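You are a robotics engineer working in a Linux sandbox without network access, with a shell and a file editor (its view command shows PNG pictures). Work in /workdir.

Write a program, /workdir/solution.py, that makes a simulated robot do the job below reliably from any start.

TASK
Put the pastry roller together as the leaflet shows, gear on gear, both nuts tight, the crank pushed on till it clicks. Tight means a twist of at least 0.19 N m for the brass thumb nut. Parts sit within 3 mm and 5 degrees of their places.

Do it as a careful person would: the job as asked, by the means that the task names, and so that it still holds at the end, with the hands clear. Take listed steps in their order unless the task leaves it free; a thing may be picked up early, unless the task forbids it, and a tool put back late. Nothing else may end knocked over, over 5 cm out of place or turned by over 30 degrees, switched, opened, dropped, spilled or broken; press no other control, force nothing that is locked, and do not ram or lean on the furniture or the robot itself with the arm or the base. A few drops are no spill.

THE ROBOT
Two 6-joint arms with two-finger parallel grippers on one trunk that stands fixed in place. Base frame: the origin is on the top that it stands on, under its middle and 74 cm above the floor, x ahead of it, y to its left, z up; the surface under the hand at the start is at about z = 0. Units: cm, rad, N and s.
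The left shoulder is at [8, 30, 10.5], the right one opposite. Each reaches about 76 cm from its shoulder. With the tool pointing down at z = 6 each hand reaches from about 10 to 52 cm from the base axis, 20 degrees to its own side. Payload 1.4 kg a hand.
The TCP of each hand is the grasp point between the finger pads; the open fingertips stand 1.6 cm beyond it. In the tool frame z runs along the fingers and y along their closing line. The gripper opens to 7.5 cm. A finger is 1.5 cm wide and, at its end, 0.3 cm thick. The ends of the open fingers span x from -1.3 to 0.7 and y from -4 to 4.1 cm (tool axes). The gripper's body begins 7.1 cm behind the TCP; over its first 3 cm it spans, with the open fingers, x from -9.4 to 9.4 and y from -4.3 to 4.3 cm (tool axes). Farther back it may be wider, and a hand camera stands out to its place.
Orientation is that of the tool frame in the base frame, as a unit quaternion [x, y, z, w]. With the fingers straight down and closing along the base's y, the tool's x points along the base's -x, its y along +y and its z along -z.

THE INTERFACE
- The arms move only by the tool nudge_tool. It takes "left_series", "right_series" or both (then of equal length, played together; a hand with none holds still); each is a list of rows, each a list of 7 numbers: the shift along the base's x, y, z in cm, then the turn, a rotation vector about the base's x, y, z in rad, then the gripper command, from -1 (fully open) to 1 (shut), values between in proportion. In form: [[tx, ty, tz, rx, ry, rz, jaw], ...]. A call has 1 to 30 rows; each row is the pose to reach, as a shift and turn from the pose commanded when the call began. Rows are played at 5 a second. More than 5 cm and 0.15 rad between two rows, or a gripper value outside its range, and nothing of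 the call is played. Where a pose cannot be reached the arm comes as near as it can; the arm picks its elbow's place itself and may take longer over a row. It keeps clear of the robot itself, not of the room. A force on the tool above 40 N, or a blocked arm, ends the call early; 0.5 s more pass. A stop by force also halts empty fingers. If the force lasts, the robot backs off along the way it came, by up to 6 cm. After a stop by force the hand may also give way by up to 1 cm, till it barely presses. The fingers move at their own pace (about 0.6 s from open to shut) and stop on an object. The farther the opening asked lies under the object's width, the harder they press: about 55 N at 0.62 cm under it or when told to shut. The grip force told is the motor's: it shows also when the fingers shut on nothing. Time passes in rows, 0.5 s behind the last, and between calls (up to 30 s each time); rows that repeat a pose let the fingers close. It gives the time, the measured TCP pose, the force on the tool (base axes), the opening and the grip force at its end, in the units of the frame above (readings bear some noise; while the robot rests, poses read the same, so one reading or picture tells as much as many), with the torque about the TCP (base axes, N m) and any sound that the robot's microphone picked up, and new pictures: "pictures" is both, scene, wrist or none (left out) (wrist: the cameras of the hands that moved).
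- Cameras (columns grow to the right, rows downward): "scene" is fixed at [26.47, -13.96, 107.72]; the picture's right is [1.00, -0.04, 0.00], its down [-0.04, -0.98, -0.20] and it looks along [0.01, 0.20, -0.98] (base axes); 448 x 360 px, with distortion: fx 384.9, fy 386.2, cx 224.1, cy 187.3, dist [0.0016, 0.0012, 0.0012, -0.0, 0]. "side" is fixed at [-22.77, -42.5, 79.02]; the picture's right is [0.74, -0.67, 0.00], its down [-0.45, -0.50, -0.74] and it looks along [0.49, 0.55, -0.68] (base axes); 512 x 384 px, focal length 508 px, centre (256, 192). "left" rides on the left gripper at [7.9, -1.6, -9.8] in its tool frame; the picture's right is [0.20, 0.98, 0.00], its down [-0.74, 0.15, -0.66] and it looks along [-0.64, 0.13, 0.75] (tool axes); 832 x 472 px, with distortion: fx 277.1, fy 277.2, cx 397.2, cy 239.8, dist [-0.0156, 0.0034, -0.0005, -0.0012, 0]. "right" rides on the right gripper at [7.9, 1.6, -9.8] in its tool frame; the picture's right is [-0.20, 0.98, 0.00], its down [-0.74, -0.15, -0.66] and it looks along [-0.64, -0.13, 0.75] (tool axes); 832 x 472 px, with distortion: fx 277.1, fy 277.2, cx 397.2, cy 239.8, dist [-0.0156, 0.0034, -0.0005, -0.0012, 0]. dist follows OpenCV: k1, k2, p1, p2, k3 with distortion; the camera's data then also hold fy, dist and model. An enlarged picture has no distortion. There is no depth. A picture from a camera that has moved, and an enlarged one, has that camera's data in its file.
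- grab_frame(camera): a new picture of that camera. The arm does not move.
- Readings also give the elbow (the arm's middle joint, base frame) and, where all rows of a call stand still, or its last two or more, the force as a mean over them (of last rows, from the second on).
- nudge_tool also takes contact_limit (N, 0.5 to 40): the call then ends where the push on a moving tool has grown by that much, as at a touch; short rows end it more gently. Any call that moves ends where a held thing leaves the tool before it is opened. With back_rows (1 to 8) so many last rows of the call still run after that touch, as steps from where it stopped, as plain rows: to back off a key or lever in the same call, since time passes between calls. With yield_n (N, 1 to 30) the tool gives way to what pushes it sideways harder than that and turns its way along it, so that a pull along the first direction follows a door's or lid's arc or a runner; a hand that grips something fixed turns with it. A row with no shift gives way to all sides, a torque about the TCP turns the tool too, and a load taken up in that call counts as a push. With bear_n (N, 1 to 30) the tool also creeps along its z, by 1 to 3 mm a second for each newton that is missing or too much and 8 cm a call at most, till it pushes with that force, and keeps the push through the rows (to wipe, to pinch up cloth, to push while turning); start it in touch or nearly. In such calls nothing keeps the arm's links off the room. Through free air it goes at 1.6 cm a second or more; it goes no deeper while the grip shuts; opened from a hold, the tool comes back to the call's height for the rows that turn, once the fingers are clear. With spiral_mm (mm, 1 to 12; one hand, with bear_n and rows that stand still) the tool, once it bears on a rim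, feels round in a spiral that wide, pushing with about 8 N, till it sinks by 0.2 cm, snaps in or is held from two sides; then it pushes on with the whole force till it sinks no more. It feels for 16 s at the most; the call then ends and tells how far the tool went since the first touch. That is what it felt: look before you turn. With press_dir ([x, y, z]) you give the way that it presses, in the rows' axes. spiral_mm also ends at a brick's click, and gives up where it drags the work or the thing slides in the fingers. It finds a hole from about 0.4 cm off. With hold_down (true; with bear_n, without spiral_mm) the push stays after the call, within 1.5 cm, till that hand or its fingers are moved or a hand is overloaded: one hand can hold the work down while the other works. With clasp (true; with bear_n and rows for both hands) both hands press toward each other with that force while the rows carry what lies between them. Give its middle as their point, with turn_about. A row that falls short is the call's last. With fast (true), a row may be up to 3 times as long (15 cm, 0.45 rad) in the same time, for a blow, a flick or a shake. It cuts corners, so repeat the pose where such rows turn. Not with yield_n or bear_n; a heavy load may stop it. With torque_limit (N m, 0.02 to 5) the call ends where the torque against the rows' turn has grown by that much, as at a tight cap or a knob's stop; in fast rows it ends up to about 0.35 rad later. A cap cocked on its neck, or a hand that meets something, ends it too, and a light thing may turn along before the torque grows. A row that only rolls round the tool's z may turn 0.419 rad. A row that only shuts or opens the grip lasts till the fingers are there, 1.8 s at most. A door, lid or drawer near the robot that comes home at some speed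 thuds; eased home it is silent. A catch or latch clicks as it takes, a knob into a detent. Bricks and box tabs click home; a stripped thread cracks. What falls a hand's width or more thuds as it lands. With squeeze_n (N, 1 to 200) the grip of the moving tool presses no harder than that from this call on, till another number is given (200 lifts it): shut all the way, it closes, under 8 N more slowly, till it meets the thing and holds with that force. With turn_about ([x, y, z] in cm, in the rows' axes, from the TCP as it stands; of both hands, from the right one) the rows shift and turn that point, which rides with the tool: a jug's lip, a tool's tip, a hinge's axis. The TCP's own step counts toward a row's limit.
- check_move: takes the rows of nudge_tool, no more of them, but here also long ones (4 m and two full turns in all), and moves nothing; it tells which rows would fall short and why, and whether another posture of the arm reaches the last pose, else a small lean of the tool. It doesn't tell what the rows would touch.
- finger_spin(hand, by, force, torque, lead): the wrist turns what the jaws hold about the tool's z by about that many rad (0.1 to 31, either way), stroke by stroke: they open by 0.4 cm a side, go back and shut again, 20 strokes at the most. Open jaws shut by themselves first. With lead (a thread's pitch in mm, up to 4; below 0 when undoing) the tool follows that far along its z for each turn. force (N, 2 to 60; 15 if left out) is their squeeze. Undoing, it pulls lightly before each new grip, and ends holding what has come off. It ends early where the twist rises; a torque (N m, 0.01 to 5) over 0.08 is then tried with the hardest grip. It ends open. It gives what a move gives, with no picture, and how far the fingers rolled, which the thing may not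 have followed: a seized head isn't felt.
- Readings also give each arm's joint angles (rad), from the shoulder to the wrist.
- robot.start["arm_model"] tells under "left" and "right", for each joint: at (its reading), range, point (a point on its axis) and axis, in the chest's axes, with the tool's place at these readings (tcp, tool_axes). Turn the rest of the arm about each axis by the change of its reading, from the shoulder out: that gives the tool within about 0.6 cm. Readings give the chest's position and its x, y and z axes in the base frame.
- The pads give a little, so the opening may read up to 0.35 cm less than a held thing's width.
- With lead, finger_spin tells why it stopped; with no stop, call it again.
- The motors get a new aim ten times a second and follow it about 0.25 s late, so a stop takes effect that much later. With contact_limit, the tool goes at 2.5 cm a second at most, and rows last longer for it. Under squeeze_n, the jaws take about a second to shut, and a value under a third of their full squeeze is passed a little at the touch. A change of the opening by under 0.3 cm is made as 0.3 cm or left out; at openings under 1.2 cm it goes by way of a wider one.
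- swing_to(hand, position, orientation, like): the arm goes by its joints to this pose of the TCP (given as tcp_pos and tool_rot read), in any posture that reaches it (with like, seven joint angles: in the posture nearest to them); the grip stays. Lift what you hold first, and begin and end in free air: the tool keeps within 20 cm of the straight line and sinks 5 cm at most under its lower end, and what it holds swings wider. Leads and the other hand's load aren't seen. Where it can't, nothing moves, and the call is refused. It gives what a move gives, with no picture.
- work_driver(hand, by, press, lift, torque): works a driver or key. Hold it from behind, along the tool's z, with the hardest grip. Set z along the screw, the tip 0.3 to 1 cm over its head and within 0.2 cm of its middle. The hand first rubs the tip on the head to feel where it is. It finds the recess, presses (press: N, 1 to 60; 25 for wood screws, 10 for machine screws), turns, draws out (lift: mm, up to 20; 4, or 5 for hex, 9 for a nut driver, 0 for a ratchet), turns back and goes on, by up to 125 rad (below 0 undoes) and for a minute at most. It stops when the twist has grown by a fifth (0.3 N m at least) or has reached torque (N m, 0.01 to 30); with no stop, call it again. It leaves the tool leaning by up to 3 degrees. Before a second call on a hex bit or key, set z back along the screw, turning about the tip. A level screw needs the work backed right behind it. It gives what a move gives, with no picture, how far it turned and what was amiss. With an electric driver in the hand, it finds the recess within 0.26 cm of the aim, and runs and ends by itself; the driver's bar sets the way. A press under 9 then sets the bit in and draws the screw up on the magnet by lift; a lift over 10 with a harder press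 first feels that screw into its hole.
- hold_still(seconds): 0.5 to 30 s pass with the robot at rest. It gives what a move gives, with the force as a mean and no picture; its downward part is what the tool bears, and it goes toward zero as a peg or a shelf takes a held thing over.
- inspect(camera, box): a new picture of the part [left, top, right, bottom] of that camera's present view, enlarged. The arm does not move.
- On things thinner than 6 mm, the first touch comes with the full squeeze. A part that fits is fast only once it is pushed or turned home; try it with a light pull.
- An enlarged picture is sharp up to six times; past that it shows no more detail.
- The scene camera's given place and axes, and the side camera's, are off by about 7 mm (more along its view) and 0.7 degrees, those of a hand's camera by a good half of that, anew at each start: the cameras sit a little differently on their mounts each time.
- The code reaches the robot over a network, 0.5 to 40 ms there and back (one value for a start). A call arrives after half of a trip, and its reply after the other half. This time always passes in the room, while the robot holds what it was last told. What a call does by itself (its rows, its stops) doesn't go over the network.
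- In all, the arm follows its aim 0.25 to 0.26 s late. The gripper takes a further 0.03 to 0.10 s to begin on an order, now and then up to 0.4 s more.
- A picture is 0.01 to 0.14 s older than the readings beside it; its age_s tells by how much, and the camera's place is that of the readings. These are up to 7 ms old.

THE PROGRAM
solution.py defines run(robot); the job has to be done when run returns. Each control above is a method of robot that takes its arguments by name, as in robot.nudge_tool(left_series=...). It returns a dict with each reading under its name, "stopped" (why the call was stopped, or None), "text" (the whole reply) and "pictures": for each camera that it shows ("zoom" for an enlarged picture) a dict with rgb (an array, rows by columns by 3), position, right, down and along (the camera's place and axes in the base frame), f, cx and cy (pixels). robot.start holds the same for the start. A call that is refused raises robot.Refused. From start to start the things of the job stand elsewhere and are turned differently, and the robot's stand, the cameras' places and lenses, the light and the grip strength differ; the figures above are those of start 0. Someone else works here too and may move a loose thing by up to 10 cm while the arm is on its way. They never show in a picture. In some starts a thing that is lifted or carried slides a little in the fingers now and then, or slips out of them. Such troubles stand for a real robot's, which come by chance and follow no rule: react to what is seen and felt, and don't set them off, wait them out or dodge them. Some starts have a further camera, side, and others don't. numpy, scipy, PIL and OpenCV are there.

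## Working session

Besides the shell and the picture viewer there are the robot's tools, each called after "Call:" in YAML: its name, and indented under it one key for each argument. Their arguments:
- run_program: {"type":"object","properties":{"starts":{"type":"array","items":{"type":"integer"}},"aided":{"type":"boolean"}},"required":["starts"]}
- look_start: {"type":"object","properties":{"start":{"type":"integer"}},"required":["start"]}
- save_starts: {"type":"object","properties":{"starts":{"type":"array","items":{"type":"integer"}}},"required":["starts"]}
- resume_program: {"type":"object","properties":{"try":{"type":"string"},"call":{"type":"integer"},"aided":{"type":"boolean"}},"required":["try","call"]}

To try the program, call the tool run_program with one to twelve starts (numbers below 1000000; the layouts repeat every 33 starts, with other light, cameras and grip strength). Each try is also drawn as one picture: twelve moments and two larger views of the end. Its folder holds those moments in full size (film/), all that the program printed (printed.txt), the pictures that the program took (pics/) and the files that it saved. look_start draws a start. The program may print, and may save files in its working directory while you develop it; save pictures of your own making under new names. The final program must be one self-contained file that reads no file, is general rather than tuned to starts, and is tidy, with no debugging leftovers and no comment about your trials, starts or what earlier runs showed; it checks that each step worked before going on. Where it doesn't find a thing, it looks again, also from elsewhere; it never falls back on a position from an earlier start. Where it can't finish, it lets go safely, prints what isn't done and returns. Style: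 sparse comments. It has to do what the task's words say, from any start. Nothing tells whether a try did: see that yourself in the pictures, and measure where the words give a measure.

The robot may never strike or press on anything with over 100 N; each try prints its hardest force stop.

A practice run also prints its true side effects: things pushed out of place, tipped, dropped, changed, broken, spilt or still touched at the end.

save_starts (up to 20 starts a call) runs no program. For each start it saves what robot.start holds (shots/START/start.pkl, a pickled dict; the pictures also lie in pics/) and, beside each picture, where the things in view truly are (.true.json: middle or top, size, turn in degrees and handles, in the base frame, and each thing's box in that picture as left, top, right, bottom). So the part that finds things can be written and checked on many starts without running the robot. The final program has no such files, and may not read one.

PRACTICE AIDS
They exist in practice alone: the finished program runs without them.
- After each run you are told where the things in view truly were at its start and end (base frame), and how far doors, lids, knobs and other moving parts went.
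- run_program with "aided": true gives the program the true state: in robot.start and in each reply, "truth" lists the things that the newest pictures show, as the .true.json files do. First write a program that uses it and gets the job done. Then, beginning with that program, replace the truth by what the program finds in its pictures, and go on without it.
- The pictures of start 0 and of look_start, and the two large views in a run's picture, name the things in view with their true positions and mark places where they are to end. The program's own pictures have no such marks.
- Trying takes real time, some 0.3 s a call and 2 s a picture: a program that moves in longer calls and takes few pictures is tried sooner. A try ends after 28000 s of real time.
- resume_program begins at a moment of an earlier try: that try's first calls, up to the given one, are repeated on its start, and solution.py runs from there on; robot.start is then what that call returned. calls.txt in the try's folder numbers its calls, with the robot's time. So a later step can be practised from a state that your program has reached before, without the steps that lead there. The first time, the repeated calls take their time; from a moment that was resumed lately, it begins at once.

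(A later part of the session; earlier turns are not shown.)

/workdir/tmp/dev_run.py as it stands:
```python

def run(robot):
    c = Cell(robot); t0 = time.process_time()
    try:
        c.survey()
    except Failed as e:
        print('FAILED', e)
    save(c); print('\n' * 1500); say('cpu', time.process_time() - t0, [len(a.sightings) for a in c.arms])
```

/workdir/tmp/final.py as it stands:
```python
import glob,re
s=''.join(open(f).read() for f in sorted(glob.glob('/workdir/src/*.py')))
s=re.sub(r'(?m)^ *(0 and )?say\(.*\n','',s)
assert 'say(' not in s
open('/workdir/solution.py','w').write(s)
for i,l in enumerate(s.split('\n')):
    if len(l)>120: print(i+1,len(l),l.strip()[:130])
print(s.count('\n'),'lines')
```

Call:
run_program:
  starts: [171,167,135,136,140,141,142,144,145,147,148,149]
  aided: false

```text
start 171: the program ran to its end; ended at 1588 s after 627 calls; force stops 0; side effects: none; picture: runs/036_start171/film.png
truly, at the start (base frame, cm): dough roller frame middle [35.9, 18.8, 7.8], turned 19.0 degrees; brass bearing middle [24.0, 53.4, 1.3], turned -90.0 degrees; brass bearing middle [30.8, 53.4, 1.3], turned -90.0 degrees; spacer block middle [24.0, 47.0, 2.3], turned -90.0 degrees; spacer block middle [30.8, 47.0, 2.3], turned -90.0 degrees; pressure block middle [24.0, 40.6, 1.1], turned -90.0 degrees; pressure block middle [30.8, 40.6, 1.1], turned -90.0 degrees; long-axle roller middle [30.9, -11.9, 2.3], turned -176.0 degrees; short-axle roller middle [23.8, -11.2, 2.3], turned -175.0 degrees; feed table middle [42.4, -3.3, 4.2], turned -104.0 degrees; cheek cap middle [41.5, 53.6, 1.0], turned -90.0 degrees; cheek cap middle [41.5, 47.8, 1.0], turned -90.0 degrees; crank middle [41.1, -18.6, 1.5], turned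 4.0 degrees; brass thumb nut middle [38.0, 41.0, 1.2], turned -90.0 degrees; brass thumb nut middle [44.5, 41.0, 1.2], turned -90.0 degrees; cream tray middle [32.9, -11.7, 0.6], turned -86.0 degrees
truly, at the end (base frame, cm): dough roller frame middle [32.6, 19.4, 7.8], turned 54.0 degrees; brass bearing middle [35.9, 27.4, 7.1], turned 54.0 degrees; brass bearing middle [25.9, 13.6, 7.1], turned -126.0 degrees; spacer block middle [25.9, 13.6, 9.9], turned -126.0 degrees; spacer block middle [35.9, 27.4, 9.9], turned -126.0 degrees; pressure block middle [35.9, 27.4, 12.5], turned -126.0 degrees; pressure block middle [25.9, 13.6, 12.5], turned -126.0 degrees; long-axle roller middle [31.2, 21.0, 7.4], turned -36.0 degrees; short-axle roller middle [30.7, 20.1, 11.2], turned -36.0 degrees; feed table middle [35.9, 18.1, 5.3], turned -126.0 degrees; cheek cap middle [25.9, 13.7, 13.8], turned -126.0 degrees; cheek cap middle [35.9, 27.4, 13.8], turned -126.0 degrees; crank middle [39.3, 31.9, 5.2], turned -36.0 degrees; brass thumb nut middle [23.9, 15.2, 15.1], turned -83.0 degrees; brass thumb nut middle [33.9, 28.9, 15.1], turned 159.0 degrees; yellow t-shirt middle [21.1, -40.0, 2.1], its own corners (two of the hem, then the upper outer ends) [[16.1, -42.3, 0.3], [21.6, -39.4, 0.2], [24.4, -46.2, 0.1], [16.8, -28.5, 0.1]], the middle of its top edge [25.8, -36.5, 0.2], 22% lying open
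Mishap: the bearing is not where it was.
Mishap: no hand can bring the bearing to its place.
Mishap: no hand can bring the bearing to its place.
Mishap: the short roller is not where it was.
The pastry roller is put together.

start 167: the program ran to its end; ended at 1319 s after 585 calls; force stops 0; side effects: none; picture: runs/036_start167/film.png
truly, at the start (base frame, cm): dough roller frame middle [28.1, 9.4, 7.8], turned 47.0 degrees; brass bearing middle [23.8, 42.5, 1.3], turned -90.0 degrees; brass bearing middle [30.6, 42.5, 1.3], turned -90.0 degrees; spacer block middle [23.8, 36.1, 2.3], turned -90.0 degrees; spacer block middle [30.6, 36.1, 2.3], turned -90.0 degrees; pressure block middle [23.8, 29.7, 1.1], turned -90.0 degrees; pressure block middle [30.6, 29.7, 1.1], turned -90.0 degrees; long-axle roller middle [31.6, -21.9, 2.3], turned -179.0 degrees; short-axle roller middle [24.6, -21.0, 2.3], turned -177.0 degrees; feed table middle [42.7, -16.8, 4.2], turned -59.0 degrees; cheek cap middle [41.3, 42.7, 1.0], turned -90.0 degrees; cheek cap middle [41.3, 36.9, 1.0], turned -90.0 degrees; crank middle [41.7, -29.0, 1.5], turned 3.0 degrees; brass thumb nut middle [37.8, 30.1, 1.2], turned -90.0 degrees; brass thumb nut middle [44.3, 30.1, 1.2], turned -90.0 degrees; grey tray middle [34.3, 36.1, 0.6], turned -90.0 degrees
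truly, at the end (base frame, cm): dough roller frame middle [28.1, 9.4, 7.8], turned 47.0 degrees; brass bearing middle [20.8, 4.5, 7.1], turned -133.0 degrees; brass bearing middle [32.4, 17.0, 7.1], turned -132.0 degrees; spacer block middle [32.4, 17.0, 9.9], turned 47.0 degrees; spacer block middle [20.8, 4.4, 9.9], turned -133.0 degrees; pressure block middle [32.4, 17.0, 12.5], turned -132.0 degrees; pressure block middle [20.8, 4.5, 12.5], turned -133.0 degrees; long-axle roller middle [27.0, 11.1, 7.4], turned -43.0 degrees; short-axle roller middle [26.2, 10.2, 11.2], turned -43.0 degrees; feed table middle [31.0, 6.7, 5.3], turned 47.0 degrees; cheek cap middle [32.3, 17.0, 13.8], turned -132.0 degrees; cheek cap middle [20.8, 4.5, 13.8], turned -132.0 degrees; crank middle [36.2, 21.2, 5.2], turned 138.0 degrees; brass thumb nut middle [19.0, 6.2, 15.1], turned 102.0 degrees; brass thumb nut middle [30.5, 18.7, 15.1], turned -111.0 degrees; yellow t-shirt middle [21.2, -50.0, 2.2], its own corners (two of the hem, then the upper outer ends) [[16.1, -52.3, 0.3], [21.6, -49.4, 0.2], [24.4, -56.2, 0.1], [16.8, -38.5, 0.2]], the middle of its top edge [25.7, -46.5, 0.2], 22% lying open
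Mishap: the pressure block is not where it was.
The pastry roller is put together.

start 135: the program ran to its end; ended at 1561 s after 691 calls; force stops 0; side effects: none; picture: runs/036_start135/film.png
truly, at the start (base frame, cm): dough roller frame middle [32.0, 10.5, 7.8], turned 144.0 degrees; brass bearing middle [24.0, 43.4, 1.3], turned -90.0 degrees; brass bearing middle [30.8, 43.4, 1.3], turned -90.0 degrees; spacer block middle [24.0, 37.0, 2.3], turned -90.0 degrees; spacer block middle [30.8, 37.0, 2.3], turned -90.0 degrees; pressure block middle [24.0, 30.6, 1.1], turned -90.0 degrees; pressure block middle [30.8, 30.6, 1.1], turned -90.0 degrees; long-axle roller middle [30.4, -21.8, 2.3], turned -173.0 degrees; short-axle roller middle [23.4, -21.5, 2.3], turned -173.0 degrees; feed table middle [40.2, -15.0, 4.2], turned -83.0 degrees; cheek cap middle [41.5, 43.6, 1.0], turned -90.0 degrees; cheek cap middle [41.5, 37.8, 1.0], turned -90.0 degrees; crank middle [41.0, -28.0, 1.5], turned 7.0 degrees; brass thumb nut middle [38.0, 31.0, 1.2], turned -90.0 degrees; brass thumb nut middle [44.5, 31.0, 1.2], turned -90.0 degrees; grey tray middle [34.5, 37.0, 0.6], turned -90.0 degrees
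truly, at the end (base frame, cm): dough roller frame middle [28.5, 7.8, 7.8], turned 56.0 degrees; brass bearing middle [31.6, 15.9, 7.1], turned -124.0 degrees; brass bearing middle [22.1, 1.9, 7.1], turned 56.0 degrees; spacer block middle [31.6, 16.0, 9.9], turned 56.0 degrees; spacer block middle [22.0, 1.9, 9.9], turned -124.0 degrees; pressure block middle [31.7, 15.9, 12.5], turned -124.0 degrees; pressure block middle [22.1, 1.9, 12.5], turned -124.0 degrees; long-axle roller middle [27.2, 9.4, 7.4], turned -34.0 degrees; short-axle roller middle [26.5, 8.7, 11.2], turned -34.0 degrees; feed table middle [31.8, 5.5, 5.3], turned -125.0 degrees; cheek cap middle [22.0, 1.9, 13.8], turned -123.0 degrees; cheek cap middle [31.7, 15.9, 13.8], turned -125.0 degrees; crank middle [34.9, 20.6, 5.2], turned -35.0 degrees; brass thumb nut middle [29.6, 17.3, 15.1], turned 122.0 degrees; brass thumb nut middle [20.0, 3.3, 15.1], turned 145.0 degrees; yellow t-shirt middle [21.2, -50.0, 2.2], its own corners (two of the hem, then the upper outer ends) [[16.1, -52.3, 0.3], [21.6, -49.4, 0.2], [24.4, -56.2, 0.1], [16.8, -38.5, 0.2]], the middle of its top edge [25.7, -46.5, 0.2], 22% lying open
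Mishap: the frame is not where it was.
The pastry roller is put together.

start 136: the program ran to its end; ended at 1798 s after 743 calls; force stops 0; side effects: none; picture: runs/036_start136/film.png
truly, at the start (base frame, cm): dough roller frame middle [25.6, 9.0, 7.8], turned -123.0 degrees; brass bearing middle [22.8, 42.5, 1.3], turned -90.0 degrees; brass bearing middle [29.6, 42.4, 1.3], turned -90.0 degrees; spacer block middle [22.8, 36.1, 2.3], turned -90.0 degrees; spacer block middle [29.6, 36.0, 2.3], turned -90.0 degrees; pressure block middle [22.7, 29.7, 1.1], turned -90.0 degrees; pressure block middle [29.5, 29.6, 1.1], turned -90.0 degrees; long-axle roller middle [29.6, -19.7, 2.3], turned 177.0 degrees; short-axle roller middle [22.6, -18.3, 2.3], turned 179.0 degrees; feed table middle [39.3, -15.5, 4.2], turned -81.0 degrees; cheek cap middle [40.3, 42.5, 1.0], turned -90.0 degrees; cheek cap middle [40.3, 36.7, 1.0], turned -90.0 degrees; crank middle [39.0, -27.5, 1.5], turned -2.0 degrees; brass thumb nut middle [36.7, 30.0, 1.2], turned -90.0 degrees; brass thumb nut middle [43.2, 29.9, 1.2], turned -90.0 degrees; grey tray middle [33.3, 36.0, 0.6], turned -90.0 degrees
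truly, at the end (base frame, cm): dough roller frame middle [20.4, 5.6, 7.8], turned 18.0 degrees; brass bearing middle [11.7, 4.9, 7.1], turned -162.0 degrees; brass bearing middle [27.9, 10.1, 7.1], turned -162.0 degrees; spacer block middle [27.9, 10.1, 9.9], turned 19.0 degrees; spacer block middle [11.7, 4.8, 9.9], turned -162.0 degrees; pressure block middle [27.8, 10.1, 12.5], turned -162.0 degrees; pressure block middle [11.7, 4.9, 12.5], turned -162.0 degrees; long-axle roller middle [20.4, 7.7, 7.4], turned -72.0 degrees; short-axle roller middle [19.3, 7.3, 11.2], turned -72.0 degrees; feed table middle [21.7, 1.8, 5.3], turned -162.0 degrees; cheek cap middle [27.8, 10.1, 13.8], turned -162.0 degrees; cheek cap middle [11.7, 4.8, 13.8], turned -162.0 degrees; crank middle [33.4, 11.7, 5.2], turned -72.0 degrees; brass thumb nut middle [11.0, 7.3, 15.1], turned -168.0 degrees; brass thumb nut middle [27.1, 12.5, 15.1], turned -173.0 degrees; yellow t-shirt middle [21.2, -50.0, 2.2], its own corners (two of the hem, then the upper outer ends) [[16.1, -52.3, 0.3], [21.6, -49.4, 0.2], [24.4, -56.2, 0.1], [16.8, -38.5, 0.2]], the middle of its top edge [25.7, -46.5, 0.2], 22% lying open
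Mishap: the bearing is not where it was.
Mishap: the crank slipped from the fingers.
The pastry roller is put together.

start 140: the program ran to its end; ended at 1434 s after 644 calls; force stops 0; side effects: none; picture: runs/036_start140/film.png
truly, at the start (base frame, cm): dough roller frame middle [36.8, 15.4, 7.8], turned 10.0 degrees; brass bearing middle [23.2, 43.1, 1.3], turned -90.0 degrees; brass bearing middle [30.0, 43.1, 1.3], turned -90.0 degrees; spacer block middle [23.2, 36.7, 2.3], turned -90.0 degrees; spacer block middle [30.0, 36.7, 2.3], turned -90.0 degrees; pressure block middle [23.2, 30.3, 1.1], turned -90.0 degrees; pressure block middle [30.0, 30.3, 1.1], turned -90.0 degrees; long-axle roller middle [30.2, -17.6, 2.3], turned 175.0 degrees; short-axle roller middle [23.3, -15.9, 2.3], turned 175.0 degrees; feed table middle [41.1, -13.0, 4.2], turned -94.0 degrees; cheek cap middle [40.7, 43.2, 1.0], turned -90.0 degrees; cheek cap middle [40.7, 37.4, 1.0], turned -90.0 degrees; crank middle [39.3, -25.9, 1.5], turned -4.0 degrees; brass thumb nut middle [37.2, 30.7, 1.2], turned -90.0 degrees; brass thumb nut middle [43.7, 30.6, 1.2], turned -90.0 degrees; grey tray middle [33.7, 36.7, 0.6], turned -90.0 degrees
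truly, at the end (base frame, cm): dough roller frame middle [28.8, 12.1, 7.8], turned 42.0 degrees; brass bearing middle [21.1, 7.9, 7.1], turned -138.0 degrees; brass bearing middle [33.8, 19.3, 7.1], turned -138.0 degrees; spacer block middle [33.8, 19.3, 9.9], turned 42.0 degrees; spacer block middle [21.1, 7.9, 9.9], turned -138.0 degrees; pressure block middle [33.8, 19.3, 12.5], turned -138.0 degrees; pressure block middle [21.1, 7.9, 12.5], turned -138.0 degrees; long-axle roller middle [27.9, 13.9, 7.4], turned -48.0 degrees; short-axle roller middle [27.0, 13.1, 11.2], turned -48.0 degrees; feed table middle [31.5, 9.2, 5.3], turned -138.0 degrees; cheek cap middle [21.1, 7.9, 13.8], turned -138.0 degrees; cheek cap middle [33.7, 19.3, 13.8], turned -138.0 degrees; crank middle [38.0, 23.1, 5.2], turned 132.0 degrees; brass thumb nut middle [19.5, 9.8, 15.1], turned -113.0 degrees; brass thumb nut middle [32.1, 21.2, 15.1], turned 137.0 degrees; yellow t-shirt middle [21.2, -50.0, 2.2], its own corners (two of the hem, then the upper outer ends) [[16.1, -52.3, 0.3], [21.6, -49.4, 0.2], [24.4, -56.2, 0.1], [16.8, -38.5, 0.2]], the middle of its top edge [25.7, -46.5, 0.2], 22% lying open
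The pastry roller is put together.

start 141: the program ran to its end; ended at 1495 s after 677 calls; force stops 0; side effects: none; picture: runs/036_start141/film.png
truly, at the start (base frame, cm): dough roller frame middle [31.4, 8.7, 7.8], turned 141.0 degrees; brass bearing middle [23.5, 44.2, 1.3], turned -94.0 degrees; brass bearing middle [30.3, 43.8, 1.3], turned -94.0 degrees; spacer block middle [23.1, 37.8, 2.3], turned -94.0 degrees; spacer block middle [29.9, 37.4, 2.3], turned -94.0 degrees; pressure block middle [22.7, 31.4, 1.1], turned -94.0 degrees; pressure block middle [29.5, 31.0, 1.1], turned -94.0 degrees; long-axle roller middle [31.3, -21.3, 2.3], turned 180.0 degrees; short-axle roller middle [24.3, -20.4, 2.3], turned -177.0 degrees; feed table middle [41.8, -19.6, 4.2], turned 20.0 degrees; cheek cap middle [41.0, 43.2, 1.0], turned -94.0 degrees; cheek cap middle [40.6, 37.4, 1.0], turned -94.0 degrees; crank middle [41.3, -28.4, 1.5], turned 2.0 degrees; brass thumb nut middle [36.7, 30.9, 1.2], turned -94.0 degrees; brass thumb nut middle [43.2, 30.5, 1.2], turned -94.0 degrees; grey tray middle [33.6, 37.1, 0.6], turned -94.0 degrees
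truly, at the end (base frame, cm): dough roller frame middle [26.6, 9.1, 7.8], turned 55.0 degrees; brass bearing middle [29.7, 17.2, 7.1], turned -125.0 degrees; brass bearing middle [20.0, 3.2, 7.1], turned -125.0 degrees; spacer block middle [29.7, 17.3, 9.9], turned 56.0 degrees; spacer block middle [20.0, 3.2, 9.9], turned -125.0 degrees; pressure block middle [29.8, 17.2, 12.5], turned -124.0 degrees; pressure block middle [20.1, 3.2, 12.5], turned -125.0 degrees; long-axle roller middle [25.2, 10.7, 7.4], turned -35.0 degrees; short-axle roller middle [24.5, 9.7, 11.2], turned -35.0 degrees; feed table middle [29.9, 6.9, 5.3], turned 56.0 degrees; cheek cap middle [20.0, 3.2, 13.8], turned -124.0 degrees; cheek cap middle [29.8, 17.2, 13.8], turned -124.0 degrees; crank middle [33.1, 21.8, 5.2], turned -35.0 degrees; brass thumb nut middle [18.0, 4.7, 15.1], turned -119.0 degrees; brass thumb nut middle [27.7, 18.7, 15.1], turned -127.0 degrees; yellow t-shirt middle [21.2, -50.0, 2.2], its own corners (two of the hem, then the upper outer ends) [[16.1, -52.3, 0.3], [21.6, -49.4, 0.2], [24.4, -56.2, 0.1], [16.8, -38.5, 0.2]], the middle of its top edge [25.7, -46.5, 0.2], 22% lying open
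Mishap: the nut is not where it was.
The pastry roller is put together.

start 142: the program ran to its end; ended at 1368 s after 616 calls; force stops 0; side effects: none; picture: runs/036_start142/film.png
truly, at the start (base frame, cm): dough roller frame middle [37.5, 10.8, 7.8], turned -2.0 degrees; brass bearing middle [24.0, 43.4, 1.3], turned -90.0 degrees; brass bearing middle [30.8, 43.4, 1.3], turned -90.0 degrees; spacer block middle [24.0, 37.0, 2.3], turned -90.0 degrees; spacer block middle [30.8, 37.0, 2.3], turned -90.0 degrees; pressure block middle [24.0, 30.6, 1.1], turned -90.0 degrees; pressure block middle [30.8, 30.6, 1.1], turned -90.0 degrees; long-axle roller middle [31.5, -20.4, 2.3], turned 179.0 degrees; short-axle roller middle [24.5, -19.2, 2.3], turned -179.0 degrees; feed table middle [40.7, -12.6, 4.2], turned 129.0 degrees; cheek cap middle [41.5, 43.6, 1.0], turned -90.0 degrees; cheek cap middle [41.5, 37.8, 1.0], turned -90.0 degrees; crank middle [41.1, -27.9, 1.5], turned 0.0 degrees; brass thumb nut middle [38.0, 31.0, 1.2], turned -90.0 degrees; brass thumb nut middle [44.5, 31.0, 1.2], turned -90.0 degrees; grey tray middle [34.5, 37.0, 0.6], turned -90.0 degrees
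truly, at the end (base frame, cm): dough roller frame middle [24.7, 7.2, 7.8], turned 25.0 degrees; brass bearing middle [16.1, 5.4, 7.1], turned -155.0 degrees; brass bearing middle [31.5, 12.6, 7.1], turned -155.0 degrees; spacer block middle [31.5, 12.6, 9.9], turned 25.0 degrees; spacer block middle [16.2, 5.4, 9.9], turned -155.0 degrees; pressure block middle [31.6, 12.6, 12.5], turned -155.0 degrees; pressure block middle [16.2, 5.4, 12.5], turned -154.0 degrees; long-axle roller middle [24.4, 9.2, 7.4], turned -65.0 degrees; short-axle roller middle [23.5, 8.8, 11.2], turned -64.0 degrees; feed table middle [26.5, 3.6, 5.3], turned -155.0 degrees; cheek cap middle [31.5, 12.6, 13.8], turned -155.0 degrees; cheek cap middle [16.2, 5.3, 13.8], turned -154.0 degrees; crank middle [36.7, 15.0, 5.2], turned 116.0 degrees; brass thumb nut middle [15.1, 7.7, 15.1], turned 62.0 degrees; brass thumb nut middle [30.5, 14.9, 15.1], turned -176.0 degrees; yellow t-shirt middle [21.2, -50.0, 2.2], its own corners (two of the hem, then the upper outer ends) [[16.1, -52.3, 0.3], [21.6, -49.4, 0.2], [24.4, -56.2, 0.1], [16.8, -38.5, 0.2]], the middle of its top edge [25.7, -46.5, 0.2], 22% lying open
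The pastry roller is put together.

start 144: the program ran to its end; ended at 1362 s after 610 calls; force stops 0; side effects: none; picture: runs/036_start144/film.png
truly, at the start (base frame, cm): dough roller frame middle [29.8, -17.5, 7.8], turned 161.0 degrees; brass bearing middle [22.8, 11.8, 1.3], turned -86.0 degrees; brass bearing middle [29.6, 12.3, 1.3], turned -86.0 degrees; spacer block middle [23.3, 5.5, 2.3], turned -86.0 degrees; spacer block middle [30.0, 5.9, 2.3], turned -86.0 degrees; pressure block middle [23.7, -0.9, 1.1], turned -86.0 degrees; pressure block middle [30.5, -0.5, 1.1], turned -86.0 degrees; long-axle roller middle [30.6, -48.1, 2.3], turned 178.0 degrees; short-axle roller middle [23.6, -46.9, 2.3], turned -179.0 degrees; feed table middle [39.8, -44.7, 4.2], turned -3.0 degrees; cheek cap middle [40.3, 13.2, 1.0], turned -86.0 degrees; cheek cap middle [40.7, 7.4, 1.0], turned -86.0 degrees; crank middle [40.4, -55.5, 1.5], turned 0.0 degrees; brass thumb nut middle [37.6, 0.4, 1.2], turned -86.0 degrees; brass thumb nut middle [44.1, 0.8, 1.2], turned -86.0 degrees; yellow t-shirt middle [21.2, -80.0, 2.2], its own corners (two of the hem, then the upper outer ends) [[16.1, -82.3, 0.3], [21.6, -79.4, 0.2], [24.4, -86.2, 0.1], [16.8, -68.5, 0.2]], the middle of its top edge [25.7, -76.5, 0.2], 22% lying open
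truly, at the end (base frame, cm): dough roller frame middle [34.5, -18.2, 7.8], turned 131.0 degrees; brass bearing middle [38.6, -26.0, 7.1], turned -49.0 degrees; brass bearing middle [27.4, -13.0, 7.1], turned -49.0 degrees; spacer block middle [27.5, -13.1, 9.9], turned -49.0 degrees; spacer block middle [38.7, -25.9, 9.9], turned -49.0 degrees; pressure block middle [38.6, -25.9, 12.5], turned -49.0 degrees; pressure block middle [27.5, -13.1, 12.5], turned -49.0 degrees; long-axle roller middle [32.5, -18.9, 7.4], turned 41.0 degrees; short-axle roller middle [33.4, -19.8, 11.2], turned 41.0 degrees; feed table middle [37.5, -15.5, 5.3], turned -49.0 degrees; cheek cap middle [27.5, -13.0, 13.8], turned 131.0 degrees; cheek cap middle [38.6, -25.9, 13.8], turned -49.0 degrees; crank middle [23.6, -8.6, 5.2], turned -139.0 degrees; brass thumb nut middle [36.7, -27.5, 15.1], turned -117.0 degrees; brass thumb nut middle [25.6, -14.7, 15.1], turned -113.0 degrees; cream tray middle [32.6, -48.1, 0.6], turned -90.0 degrees
The pastry roller is put together.

start 145: the program ran to its end; ended at 1607 s after 674 calls; force stops 0; side effects: none; picture: runs/036_start145/film.png
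truly, at the start (base frame, cm): dough roller frame middle [35.5, 15.4, 7.8], turned -5.0 degrees; brass bearing middle [22.4, 43.4, 1.3], turned -90.0 degrees; brass bearing middle [29.2, 43.4, 1.3], turned -90.0 degrees; spacer block middle [22.4, 37.0, 2.3], turned -90.0 degrees; spacer block middle [29.2, 37.0, 2.3], turned -90.0 degrees; pressure block middle [22.4, 30.6, 1.1], turned -90.0 degrees; pressure block middle [29.2, 30.6, 1.1], turned -90.0 degrees; long-axle roller middle [29.5, -20.0, 2.3], turned 171.0 degrees; short-axle roller middle [22.8, -17.7, 2.3], turned 172.0 degrees; feed table middle [41.1, -14.2, 4.2], turned -120.0 degrees; cheek cap middle [39.9, 43.7, 1.0], turned -90.0 degrees; cheek cap middle [39.9, 37.9, 1.0], turned -90.0 degrees; crank middle [37.9, -28.8, 1.5], turned -9.0 degrees; brass thumb nut middle [36.4, 31.0, 1.2], turned -90.0 degrees; brass thumb nut middle [42.9, 31.1, 1.2], turned -90.0 degrees; cream tray middle [31.5, -20.3, 0.6], turned -99.0 degrees
truly, at the end (base frame, cm): dough roller frame middle [17.5, 7.0, 7.8], turned 28.0 degrees; brass bearing middle [9.0, 4.7, 7.1], turned -152.0 degrees; brass bearing middle [24.0, 12.8, 7.1], turned -152.0 degrees; spacer block middle [24.0, 12.8, 9.9], turned -151.0 degrees; spacer block middle [9.0, 4.7, 9.9], turned -152.0 degrees; pressure block middle [24.0, 12.8, 12.5], turned -152.0 degrees; pressure block middle [9.0, 4.7, 12.5], turned -152.0 degrees; long-axle roller middle [17.0, 9.0, 7.4], turned -61.0 degrees; short-axle roller middle [16.2, 8.5, 11.2], turned -61.0 degrees; feed table middle [19.4, 3.5, 5.3], turned -152.0 degrees; cheek cap middle [9.0, 4.7, 13.8], turned -151.0 degrees; cheek cap middle [24.0, 12.8, 13.8], turned -151.0 degrees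; crank middle [28.9, 15.6, 5.2], turned 119.0 degrees; brass thumb nut middle [7.9, 6.9, 15.1], turned -132.0 degrees; brass thumb nut middle [22.8, 15.0, 15.1], turned -102.0 degrees; yellow t-shirt middle [21.2, -50.0, 2.2], its own corners (two of the hem, then the upper outer ends) [[16.1, -52.3, 0.3], [21.6, -49.4, 0.2], [24.4, -56.2, 0.1], [16.8, -38.5, 0.2]], the middle of its top edge [25.7, -46.5, 0.2], 22% lying open
Mishap: the bearing is not where it was.
Mishap: the long roller is not where it was.
The pastry roller is put together.

start 147: the program ran to its end; ended at 1247 s after 575 calls; force stops 0; side effects: none; picture: runs/036_start147/film.png
truly, at the start (base frame, cm): dough roller frame middle [28.5, -19.0, 7.8], turned -36.0 degrees; brass bearing middle [23.7, 13.6, 1.3], turned -94.0 degrees; brass bearing middle [30.5, 13.2, 1.3], turned -94.0 degrees; spacer block middle [23.3, 7.2, 2.3], turned -94.0 degrees; spacer block middle [30.1, 6.8, 2.3], turned -94.0 degrees; pressure block middle [22.9, 0.8, 1.1], turned -94.0 degrees; pressure block middle [29.7, 0.4, 1.1], turned -94.0 degrees; long-axle roller middle [31.1, -51.1, 2.3], turned -177.0 degrees; short-axle roller middle [24.0, -50.3, 2.3], turned -176.0 degrees; feed table middle [45.2, -45.9, 4.0], turned 177.0 degrees; cheek cap middle [41.2, 12.7, 1.0], turned -94.0 degrees; cheek cap middle [40.9, 6.9, 1.0], turned -94.0 degrees; crank middle [41.3, -57.9, 1.5], turned 4.0 degrees; brass thumb nut middle [36.9, 0.4, 1.2], turned -94.0 degrees; brass thumb nut middle [43.4, -0.1, 1.2], turned -94.0 degrees; roller leaflet middle [60.0, -20.0, 13.3], turned -90.0 degrees
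truly, at the end (base frame, cm): dough roller frame middle [28.1, -21.1, 7.8], turned -47.0 degrees; brass bearing middle [23.8, -13.4, 7.1], turned -48.0 degrees; brass bearing middle [35.3, -26.0, 7.1], turned -48.0 degrees; spacer block middle [23.8, -13.4, 9.9], turned -47.0 degrees; spacer block middle [35.3, -26.0, 9.9], turned -47.0 degrees; pressure block middle [35.3, -26.0, 12.5], turned -47.0 degrees; pressure block middle [23.9, -13.5, 12.5], turned -47.0 degrees; long-axle roller middle [30.0, -20.2, 7.4], turned -138.0 degrees; short-axle roller middle [29.2, -19.3, 11.2], turned 43.0 degrees; feed table middle [25.2, -23.8, 5.3], turned 133.0 degrees; cheek cap middle [35.3, -25.9, 13.8], turned 133.0 degrees; cheek cap middle [23.8, -13.4, 13.8], turned -47.0 degrees; crank middle [39.3, -30.1, 5.2], turned 42.0 degrees; brass thumb nut middle [25.7, -11.8, 15.1], turned 158.0 degrees; brass thumb nut middle [37.2, -24.3, 15.1], turned -129.0 degrees; cream tray middle [33.0, -51.0, 0.6], turned -86.0 degrees
The pastry roller is put together.

start 148: the program ran to its end; ended at 1405 s after 637 calls; force stops 0; side effects: none; picture: runs/036_start148/film.png
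truly, at the start (base frame, cm): dough roller frame middle [34.7, 5.8, 7.8], turned 15.0 degrees; brass bearing middle [24.0, 43.4, 1.3], turned -90.0 degrees; brass bearing middle [30.8, 43.4, 1.3], turned -90.0 degrees; spacer block middle [24.0, 37.0, 2.3], turned -90.0 degrees; spacer block middle [30.8, 37.0, 2.3], turned -90.0 degrees; pressure block middle [24.0, 30.6, 1.1], turned -90.0 degrees; pressure block middle [30.8, 30.6, 1.1], turned -90.0 degrees; long-axle roller middle [29.4, -20.0, 2.3], turned 179.0 degrees; short-axle roller middle [22.4, -18.9, 2.3], turned -179.0 degrees; feed table middle [43.4, -17.4, 4.0], turned 6.0 degrees; cheek cap middle [41.5, 43.6, 1.0], turned -90.0 degrees; cheek cap middle [41.5, 37.8, 1.0], turned -90.0 degrees; crank middle [39.2, -27.4, 1.5], turned 1.0 degrees; brass thumb nut middle [38.0, 31.0, 1.2], turned -90.0 degrees; brass thumb nut middle [44.5, 31.0, 1.2], turned -90.0 degrees; grey tray middle [34.5, 37.0, 0.6], turned -90.0 degrees
truly, at the end (base frame, cm): dough roller frame middle [29.5, 11.2, 7.8], turned 44.0 degrees; brass bearing middle [22.0, 6.7, 7.1], turned -136.0 degrees; brass bearing middle [34.3, 18.6, 7.1], turned -136.0 degrees; spacer block middle [34.2, 18.6, 9.9], turned 44.0 degrees; spacer block middle [22.0, 6.8, 9.9], turned -136.0 degrees; pressure block middle [34.3, 18.6, 12.5], turned -136.0 degrees; pressure block middle [22.0, 6.7, 12.5], turned -136.0 degrees; long-axle roller middle [28.6, 13.0, 7.4], turned -46.0 degrees; short-axle roller middle [27.7, 12.2, 11.2], turned -46.0 degrees; feed table middle [32.3, 8.3, 5.3], turned 44.0 degrees; cheek cap middle [22.0, 6.7, 13.8], turned -135.0 degrees; cheek cap middle [34.3, 18.5, 13.8], turned -136.0 degrees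; crank middle [38.2, 22.6, 5.2], turned 134.0 degrees; brass thumb nut middle [32.5, 20.4, 15.1], turned -144.0 degrees; brass thumb nut middle [20.3, 8.6, 15.1], turned -113.0 degrees; yellow t-shirt middle [21.2, -50.0, 2.2], its own corners (two of the hem, then the upper outer ends) [[16.1, -52.3, 0.3], [21.6, -49.4, 0.2], [24.4, -56.2, 0.1], [16.8, -38.5, 0.2]], the middle of its top edge [25.7, -46.5, 0.2], 22% lying open
Mishap: the bearing is not where it was.
The pastry roller is put together.

start 149: the program ran to its end; ended at 1346 s after 597 calls; force stops 0; side effects: none; picture: runs/036_start149/film.png
truly, at the start (base frame, cm): dough roller frame middle [36.4, 15.1, 7.8], turned 9.0 degrees; brass bearing middle [24.0, 43.4, 1.3], turned -90.0 degrees; brass bearing middle [30.8, 43.4, 1.3], turned -90.0 degrees; spacer block middle [24.0, 37.0, 2.3], turned -90.0 degrees; spacer block middle [30.8, 37.0, 2.3], turned -90.0 degrees; pressure block middle [24.0, 30.6, 1.1], turned -90.0 degrees; pressure block middle [30.8, 30.6, 1.1], turned -90.0 degrees; long-axle roller middle [29.4, -20.1, 2.3], turned -168.0 degrees; short-axle roller middle [22.3, -20.4, 2.3], turned -169.0 degrees; feed table middle [38.5, -12.5, 4.2], turned -78.0 degrees; cheek cap middle [41.5, 43.6, 1.0], turned -90.0 degrees; cheek cap middle [41.5, 37.8, 1.0], turned -90.0 degrees; crank middle [40.4, -25.4, 1.5], turned 12.0 degrees; brass thumb nut middle [38.0, 31.0, 1.2], turned -90.0 degrees; brass thumb nut middle [44.5, 31.0, 1.2], turned -90.0 degrees; grey tray middle [34.5, 37.0, 0.6], turned -90.0 degrees
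truly, at the end (base frame, cm): dough roller frame middle [26.0, 9.3, 7.8], turned 36.0 degrees; brass bearing middle [17.9, 5.9, 7.1], turned -144.0 degrees; brass bearing middle [31.7, 15.9, 7.1], turned -145.0 degrees; spacer block middle [31.7, 15.9, 9.9], turned 36.0 degrees; spacer block middle [17.9, 5.9, 9.9], turned -144.0 degrees; pressure block middle [31.7, 15.9, 12.5], turned -143.0 degrees; pressure block middle [17.9, 5.9, 12.5], turned -144.0 degrees; long-axle roller middle [25.3, 11.2, 7.4], turned -54.0 degrees; short-axle roller middle [24.4, 10.6, 11.2], turned -54.0 degrees; feed table middle [28.3, 6.0, 5.3], turned -144.0 degrees; cheek cap middle [17.9, 5.9, 13.8], turned -144.0 degrees; cheek cap middle [31.6, 15.9, 13.8], turned -144.0 degrees; crank middle [36.1, 19.5, 5.2], turned 126.0 degrees; brass thumb nut middle [30.2, 17.9, 15.1], turned -55.0 degrees; brass thumb nut middle [16.5, 7.9, 15.1], turned -120.0 degrees; yellow t-shirt middle [21.2, -50.0, 2.2], its own corners (two of the hem, then the upper outer ends) [[16.1, -52.3, 0.3], [21.6, -49.4, 0.2], [24.4, -56.2, 0.1], [16.8, -38.5, 0.2]], the middle of its top edge [25.7, -46.5, 0.2], 22% lying open
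Mishap: the cap is not where it was.
The pastry roller is put together.
```

```bash
cd /workdir; pkill -f mon.sh; sort -k2,2n tmp/mem.txt | head -3; for s in 171 167 135 136 141 145 148 149; do echo == $s; grep -v -E "learn|ALL|saved" runs/036_start$s/log.txt | awk '/FETCH/{f=$0} /confirm|see_frame/{c=$0} /not where|no hand/{print substr(f,1,170); print substr(c,1,120); print; n=2} /found/&&n>0{n--; if(n==0) print substr($0,1,110)}'; done
```

```text
== 171
[150 441s 736] FETCH bearing left [0.   0.97 2.04] [-0.   -0.34 -0.94] [0. 0. 0.] False
[152 446s 742] confirm bearing 0.01 0.07 [ 0.51 -0.08  0.03  0.    0.   -0.03]
[152 446s 742] PRINT Mishap: the bearing is not where it was.
[166 490s 789] found bearing [(array([29.35, 50.82,  1.25]), array([-0.,  0.,  1.]), 1.0), (array([29.35, 50.8
[150 441s 736] FETCH bearing left [0.   0.97 2.04] [-0.   -0.34 -0.94] [0. 0. 0.] False
[162 476s 771] confirm spacer 0.63 0.73 [-0.04 -0.1  -0.13 -0.    0.01  0.01]
[166 490s 790] PRINT Mishap: no hand can bring the bearing to its place.
[180 535s 839] found bearing [(array([29.33, 50.85,  1.28]), array([-0., -0.,  1.]), 1.11), (array([29.33, 50.
[150 441s 736] FETCH bearing left [0.   0.97 2.04] [-0.   -0.34 -0.94] [0. 0. 0.] False
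[175 517s 819] confirm spacer 0.67 0.88 [ 0.16  0.12 -0.06  0.   -0.01 -0.01]
[180 535s 841] PRINT Mishap: no hand can bring the bearing to its place.
[194 581s 886] found bearing [(array([29.34, 50.79,  1.33]), array([-0.,  0.,  1.]), 1.21), (array([29.34, 50.
[311 865s 1231] FETCH short roller left [-0.17  0.    0.58] [ 0.17  0.   -0.98] [-10.   0.   0.] False
[313 869s 1236] confirm short roller 0.15 0.87 [-0.61 -0.27  0.16  0.   -0.    0.04]
[313 869s 1236] PRINT Mishap: the short roller is not where it was.
[329 920s 1283] found short roller [(array([ 23.67, -11.18,   2.47]), array([0., 0., 1.]), 1.25)]
== 167
[248 665s 989] FETCH pressure block left [-0.   -0.24  2.19] [ 0.    0.34 -0.94] [0. 0. 0.] (array([28.48, 36.22]), np.float64(64.60398979936463))
[250 671s 996] confirm pressure block 0.03 0.2 [-1.36  0.29 -0.03 -0.   -0.   -0.13]
[250 671s 996] PRINT Mishap: the pressure block is not where it was.
[266 719s 1044] found pressure block [(array([31.33, 33.08,  1.15]), array([ 0., -0.,  1.]), 1.56), (array([31
== 135
[628 1410s 2164] FETCH crank left [5.04 4.4  0.94] [-0.34  0.   -0.94] [-15.   0.   0.] False
[643 1448s 2216] see_frame [np.float64(0.2)] [ 0.22  1.12  0.    0.11  0.02 -2.61]
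[643 1448s 2216] PRINT Mishap: the frame is not where it was.
[664 1508s 2293] found crank [(array([25.11, 36.36,  1.48]), array([-0., -0.,  1.]), 1.16)]
== 136
[244 664s 926] FETCH bearing left [0.   0.8  2.08] [-0.   -0.17 -0.98] [0. 0. 0.] False
[248 675s 937] confirm bearing 0.0 0.12 [ 0.93  0.06  0.01 -0.    0.   -0.03]
[248 675s 937] PRINT Mishap: the bearing is not where it was.
[263 723s 990] found bearing [(array([22.05, 43.32,  1.29]), array([-0.,  0.,  1.]), 1.12), (array([22.05, 43.
== 141
[506 1156s 1764] FETCH nut left [-0.21 -0.12  1.87] [ 0.21  0.12 -0.97] [  -0.   -0. -120.] False
[508 1161s 1770] confirm nut 0.01 0.15 [-0.2  -0.17 -0.04  0.    0.    0.  ]
[508 1161s 1770] PRINT Mishap: the nut is not where it was.
[523 1204s 1810] found nut [(array([41.47, 38.71,  0.99]), array([-0.,  0.,  1.]), 1.65), (array([41.46, 38.7 
== 145
[127 387s 597] FETCH bearing left [0.   0.63 2.1 ] [-0. -0. -1.] [0. 0. 0.] (array([35.1,  7.3]), np.float64(-0.17951318747032605))
[130 397s 608] confirm bearing 0.19 0.25 [ 0.03 -1.6  -0.03  0.   -0.    0.07]
[130 397s 608] PRINT Mishap: the bearing is not where it was.
[146 446s 663] found bearing [(array([33.36, 43.7 ,  1.38]), array([-0.,  0.,  1.]), 1.08), (array([33.37, 43.
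[219 629s 882] FETCH long roller left [-2.8  0.   0.6] [ 0.  0. -1.] [-10.   0.   0.] False
[223 642s 893] confirm long roller 0.23 0.52 [ 0.22  1.2   0.21  0.   -0.    0.  ]
[223 642s 893] PRINT Mishap: the long roller is not where it was.
[238 686s 942] found long roller [(array([38.21,  6.2 ,  1.77]), array([-0.,  0.,  1.]), 1.03)]
== 148
[133 405s 601] FETCH bearing left [0.   0.8  2.08] [-0.   -0.17 -0.98] [0. 0. 0.] False
[136 413s 610] confirm bearing 0.28 0.28 [-0.22 -1.65  0.1   0.   -0.    0.03]
[136 413s 610] PRINT Mishap: the bearing is not where it was.
[151 459s 663] found bearing [(array([34.65, 43.17,  1.44]), array([0., 0., 1.]), 1.22), (array([34.65, 43.17,
== 149
[324 806s 1162] FETCH cap left [0.   0.44 1.89] [-0.   -0.34 -0.94] [0. 0. 0.] False
[326 811s 1168] confirm cap 0.01 0.19 [-0.29 -0.2   0.02 -0.   -0.   -0.15]
[326 811s 1168] PRINT Mishap: the cap is not where it was.
[342 861s 1213] found cap [(array([42.12, 44.05,  0.8 ]), array([-0.1,  0. ,  1. ]), 1.39), (array([42.12, 44.sort: cannot read: tmp/mem.txt: No such file or directory
```

View /workdir/runs/036_start145/film.png

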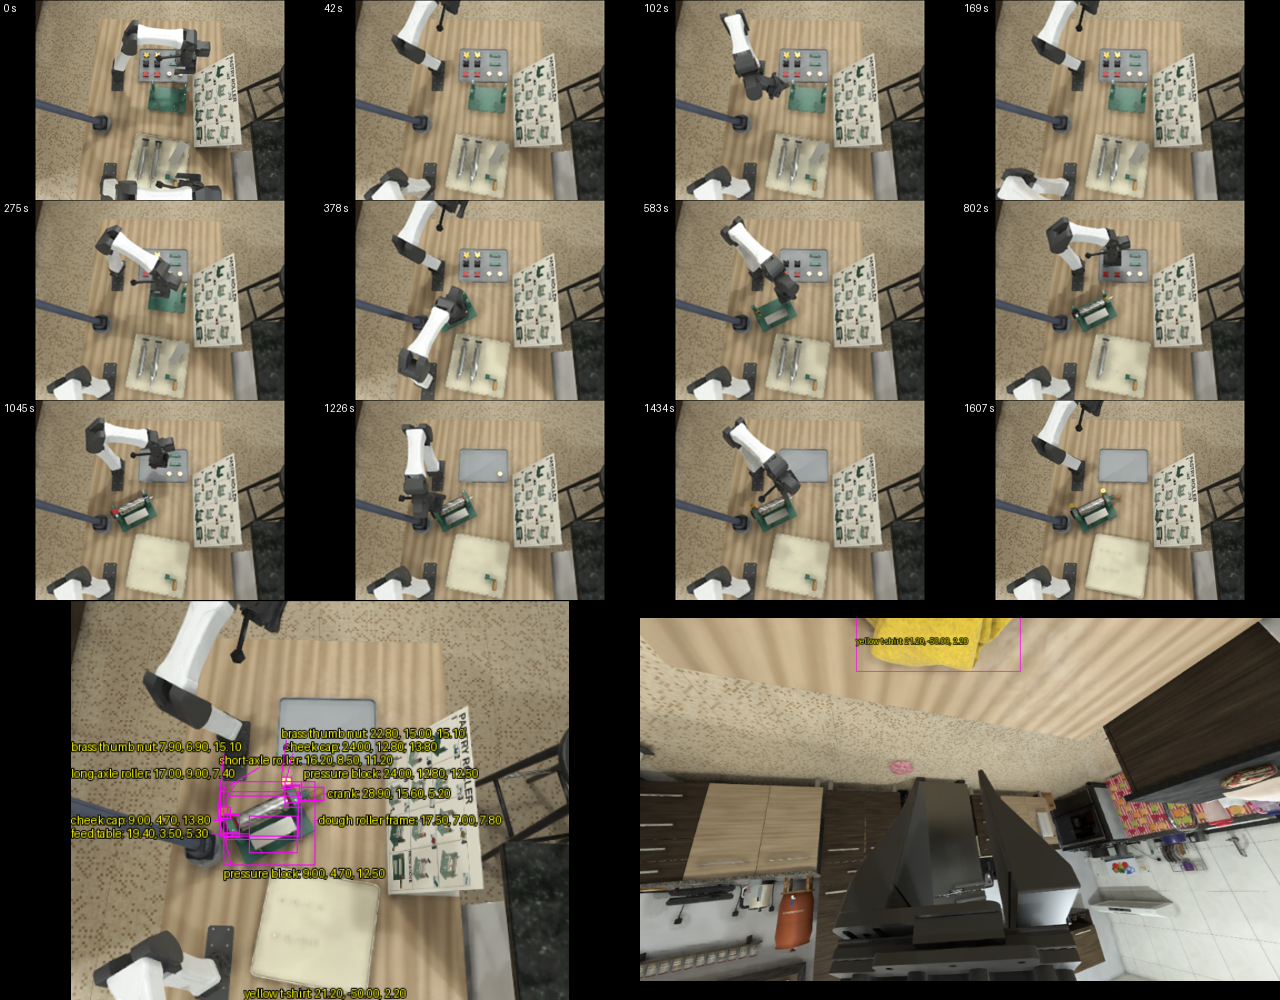

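```bash
cd /workdir && ls && wc -l solution.py && python -c "import ast;ast.parse(open('solution.py').read())" && grep -n "open(\|pickle\|say(" solution.py | head; cat build.sh; free -m; df -h /workdir | tail -1
```

```text
__pycache__
build.sh
ex.py
kin.py
m_cal.py
m_cal2.py
m_frame.py
m_frame2.py
m_kp.py
m_parts.py
m_step.py
mont.py
pics
runs
shots
solution.py
src
start0
tmp
vis0.py
2116 solution.py
#!/bin/sh
cd /workdir
if [ "$1" = final ]; then python tmp/final.py; else cat src/*.py tmp/dev_base.py ${1:-tmp/dev_run.py} > solution.py; fi
python -m py_compile solution.py
               total        used        free      shared  buff/cache   available
Mem:            3987         443        3500          13         317        3543
Swap:              0           0           0
/dev/vda        252G   14G   68G  17% /
```

```bash
cd /workdir && ./build.sh final && md5sum solution.py && cp solution.py tmp/final_candidate_1.py && tail -60 solution.py
```

```text
2116 lines
5ef5195b4f141192807ff51bef435c00  solution.py
def recover(cell):
    """Frees the hands after a mishap and finds out anew where things are."""
    for arm in cell.arms:
        if norm(arm.goal - arm.parked) > 0.1:
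            withdraw(arm)
    cell.find_frame()
    for arm in cell.arms:
        if arm.held:
            put_aside(cell, arm)


def persist(cell, step, attempts, remedy=None):
    """Carries out a step, anew after each mishap."""
    for attempt in range(attempts):
        try:
            if attempt and remedy:
                remedy(cell)
            return step()
        except MISHAPS as trouble:
            print(f'Mishap: {trouble}.')
    raise Failed('too many mishaps')


def mount(cell, seat):
    name, fitting, cell.caution = seat.kind.name, None, 1.0
    insert, allowed = {'nut': (set_on_stud, seat.depth), 'crank': (push_on, 0.45)}.get(name, (Fitting.set_in, 0.3))

    def step():
        nonlocal fitting
        if fitting is None or fitting.part.seat is None:
            fitting = fetch(cell, seat)
            insert(fitting)
        fitting.check(allowed)
        if name == 'nut':
            tighten(fitting)
            cell.find_frame()

    persist(cell, step, 10, recover)


def run(robot):
    cell, left = Cell(robot), list(SEATS)
    try:
        persist(cell, cell.survey, 4)
        persist(cell, lambda: move_frame(cell), 4, recover)
        while left:
            mount(cell, left[0])
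            left.pop(0)
        print('The pastry roller is put together.')
    except Failed as trouble:
        print(f'Stopped: {trouble}. Not mounted: {", ".join(seat.kind.name for seat in left)}.')
    for arm in cell.arms:
        try:
            if left:
                withdraw(arm)
            if arm.held:
                put_aside(cell, arm)
            arm.park()
        except MISHAPS as trouble:
            print(f'The {arm.side} hand stays where it is: {trouble}.')
```

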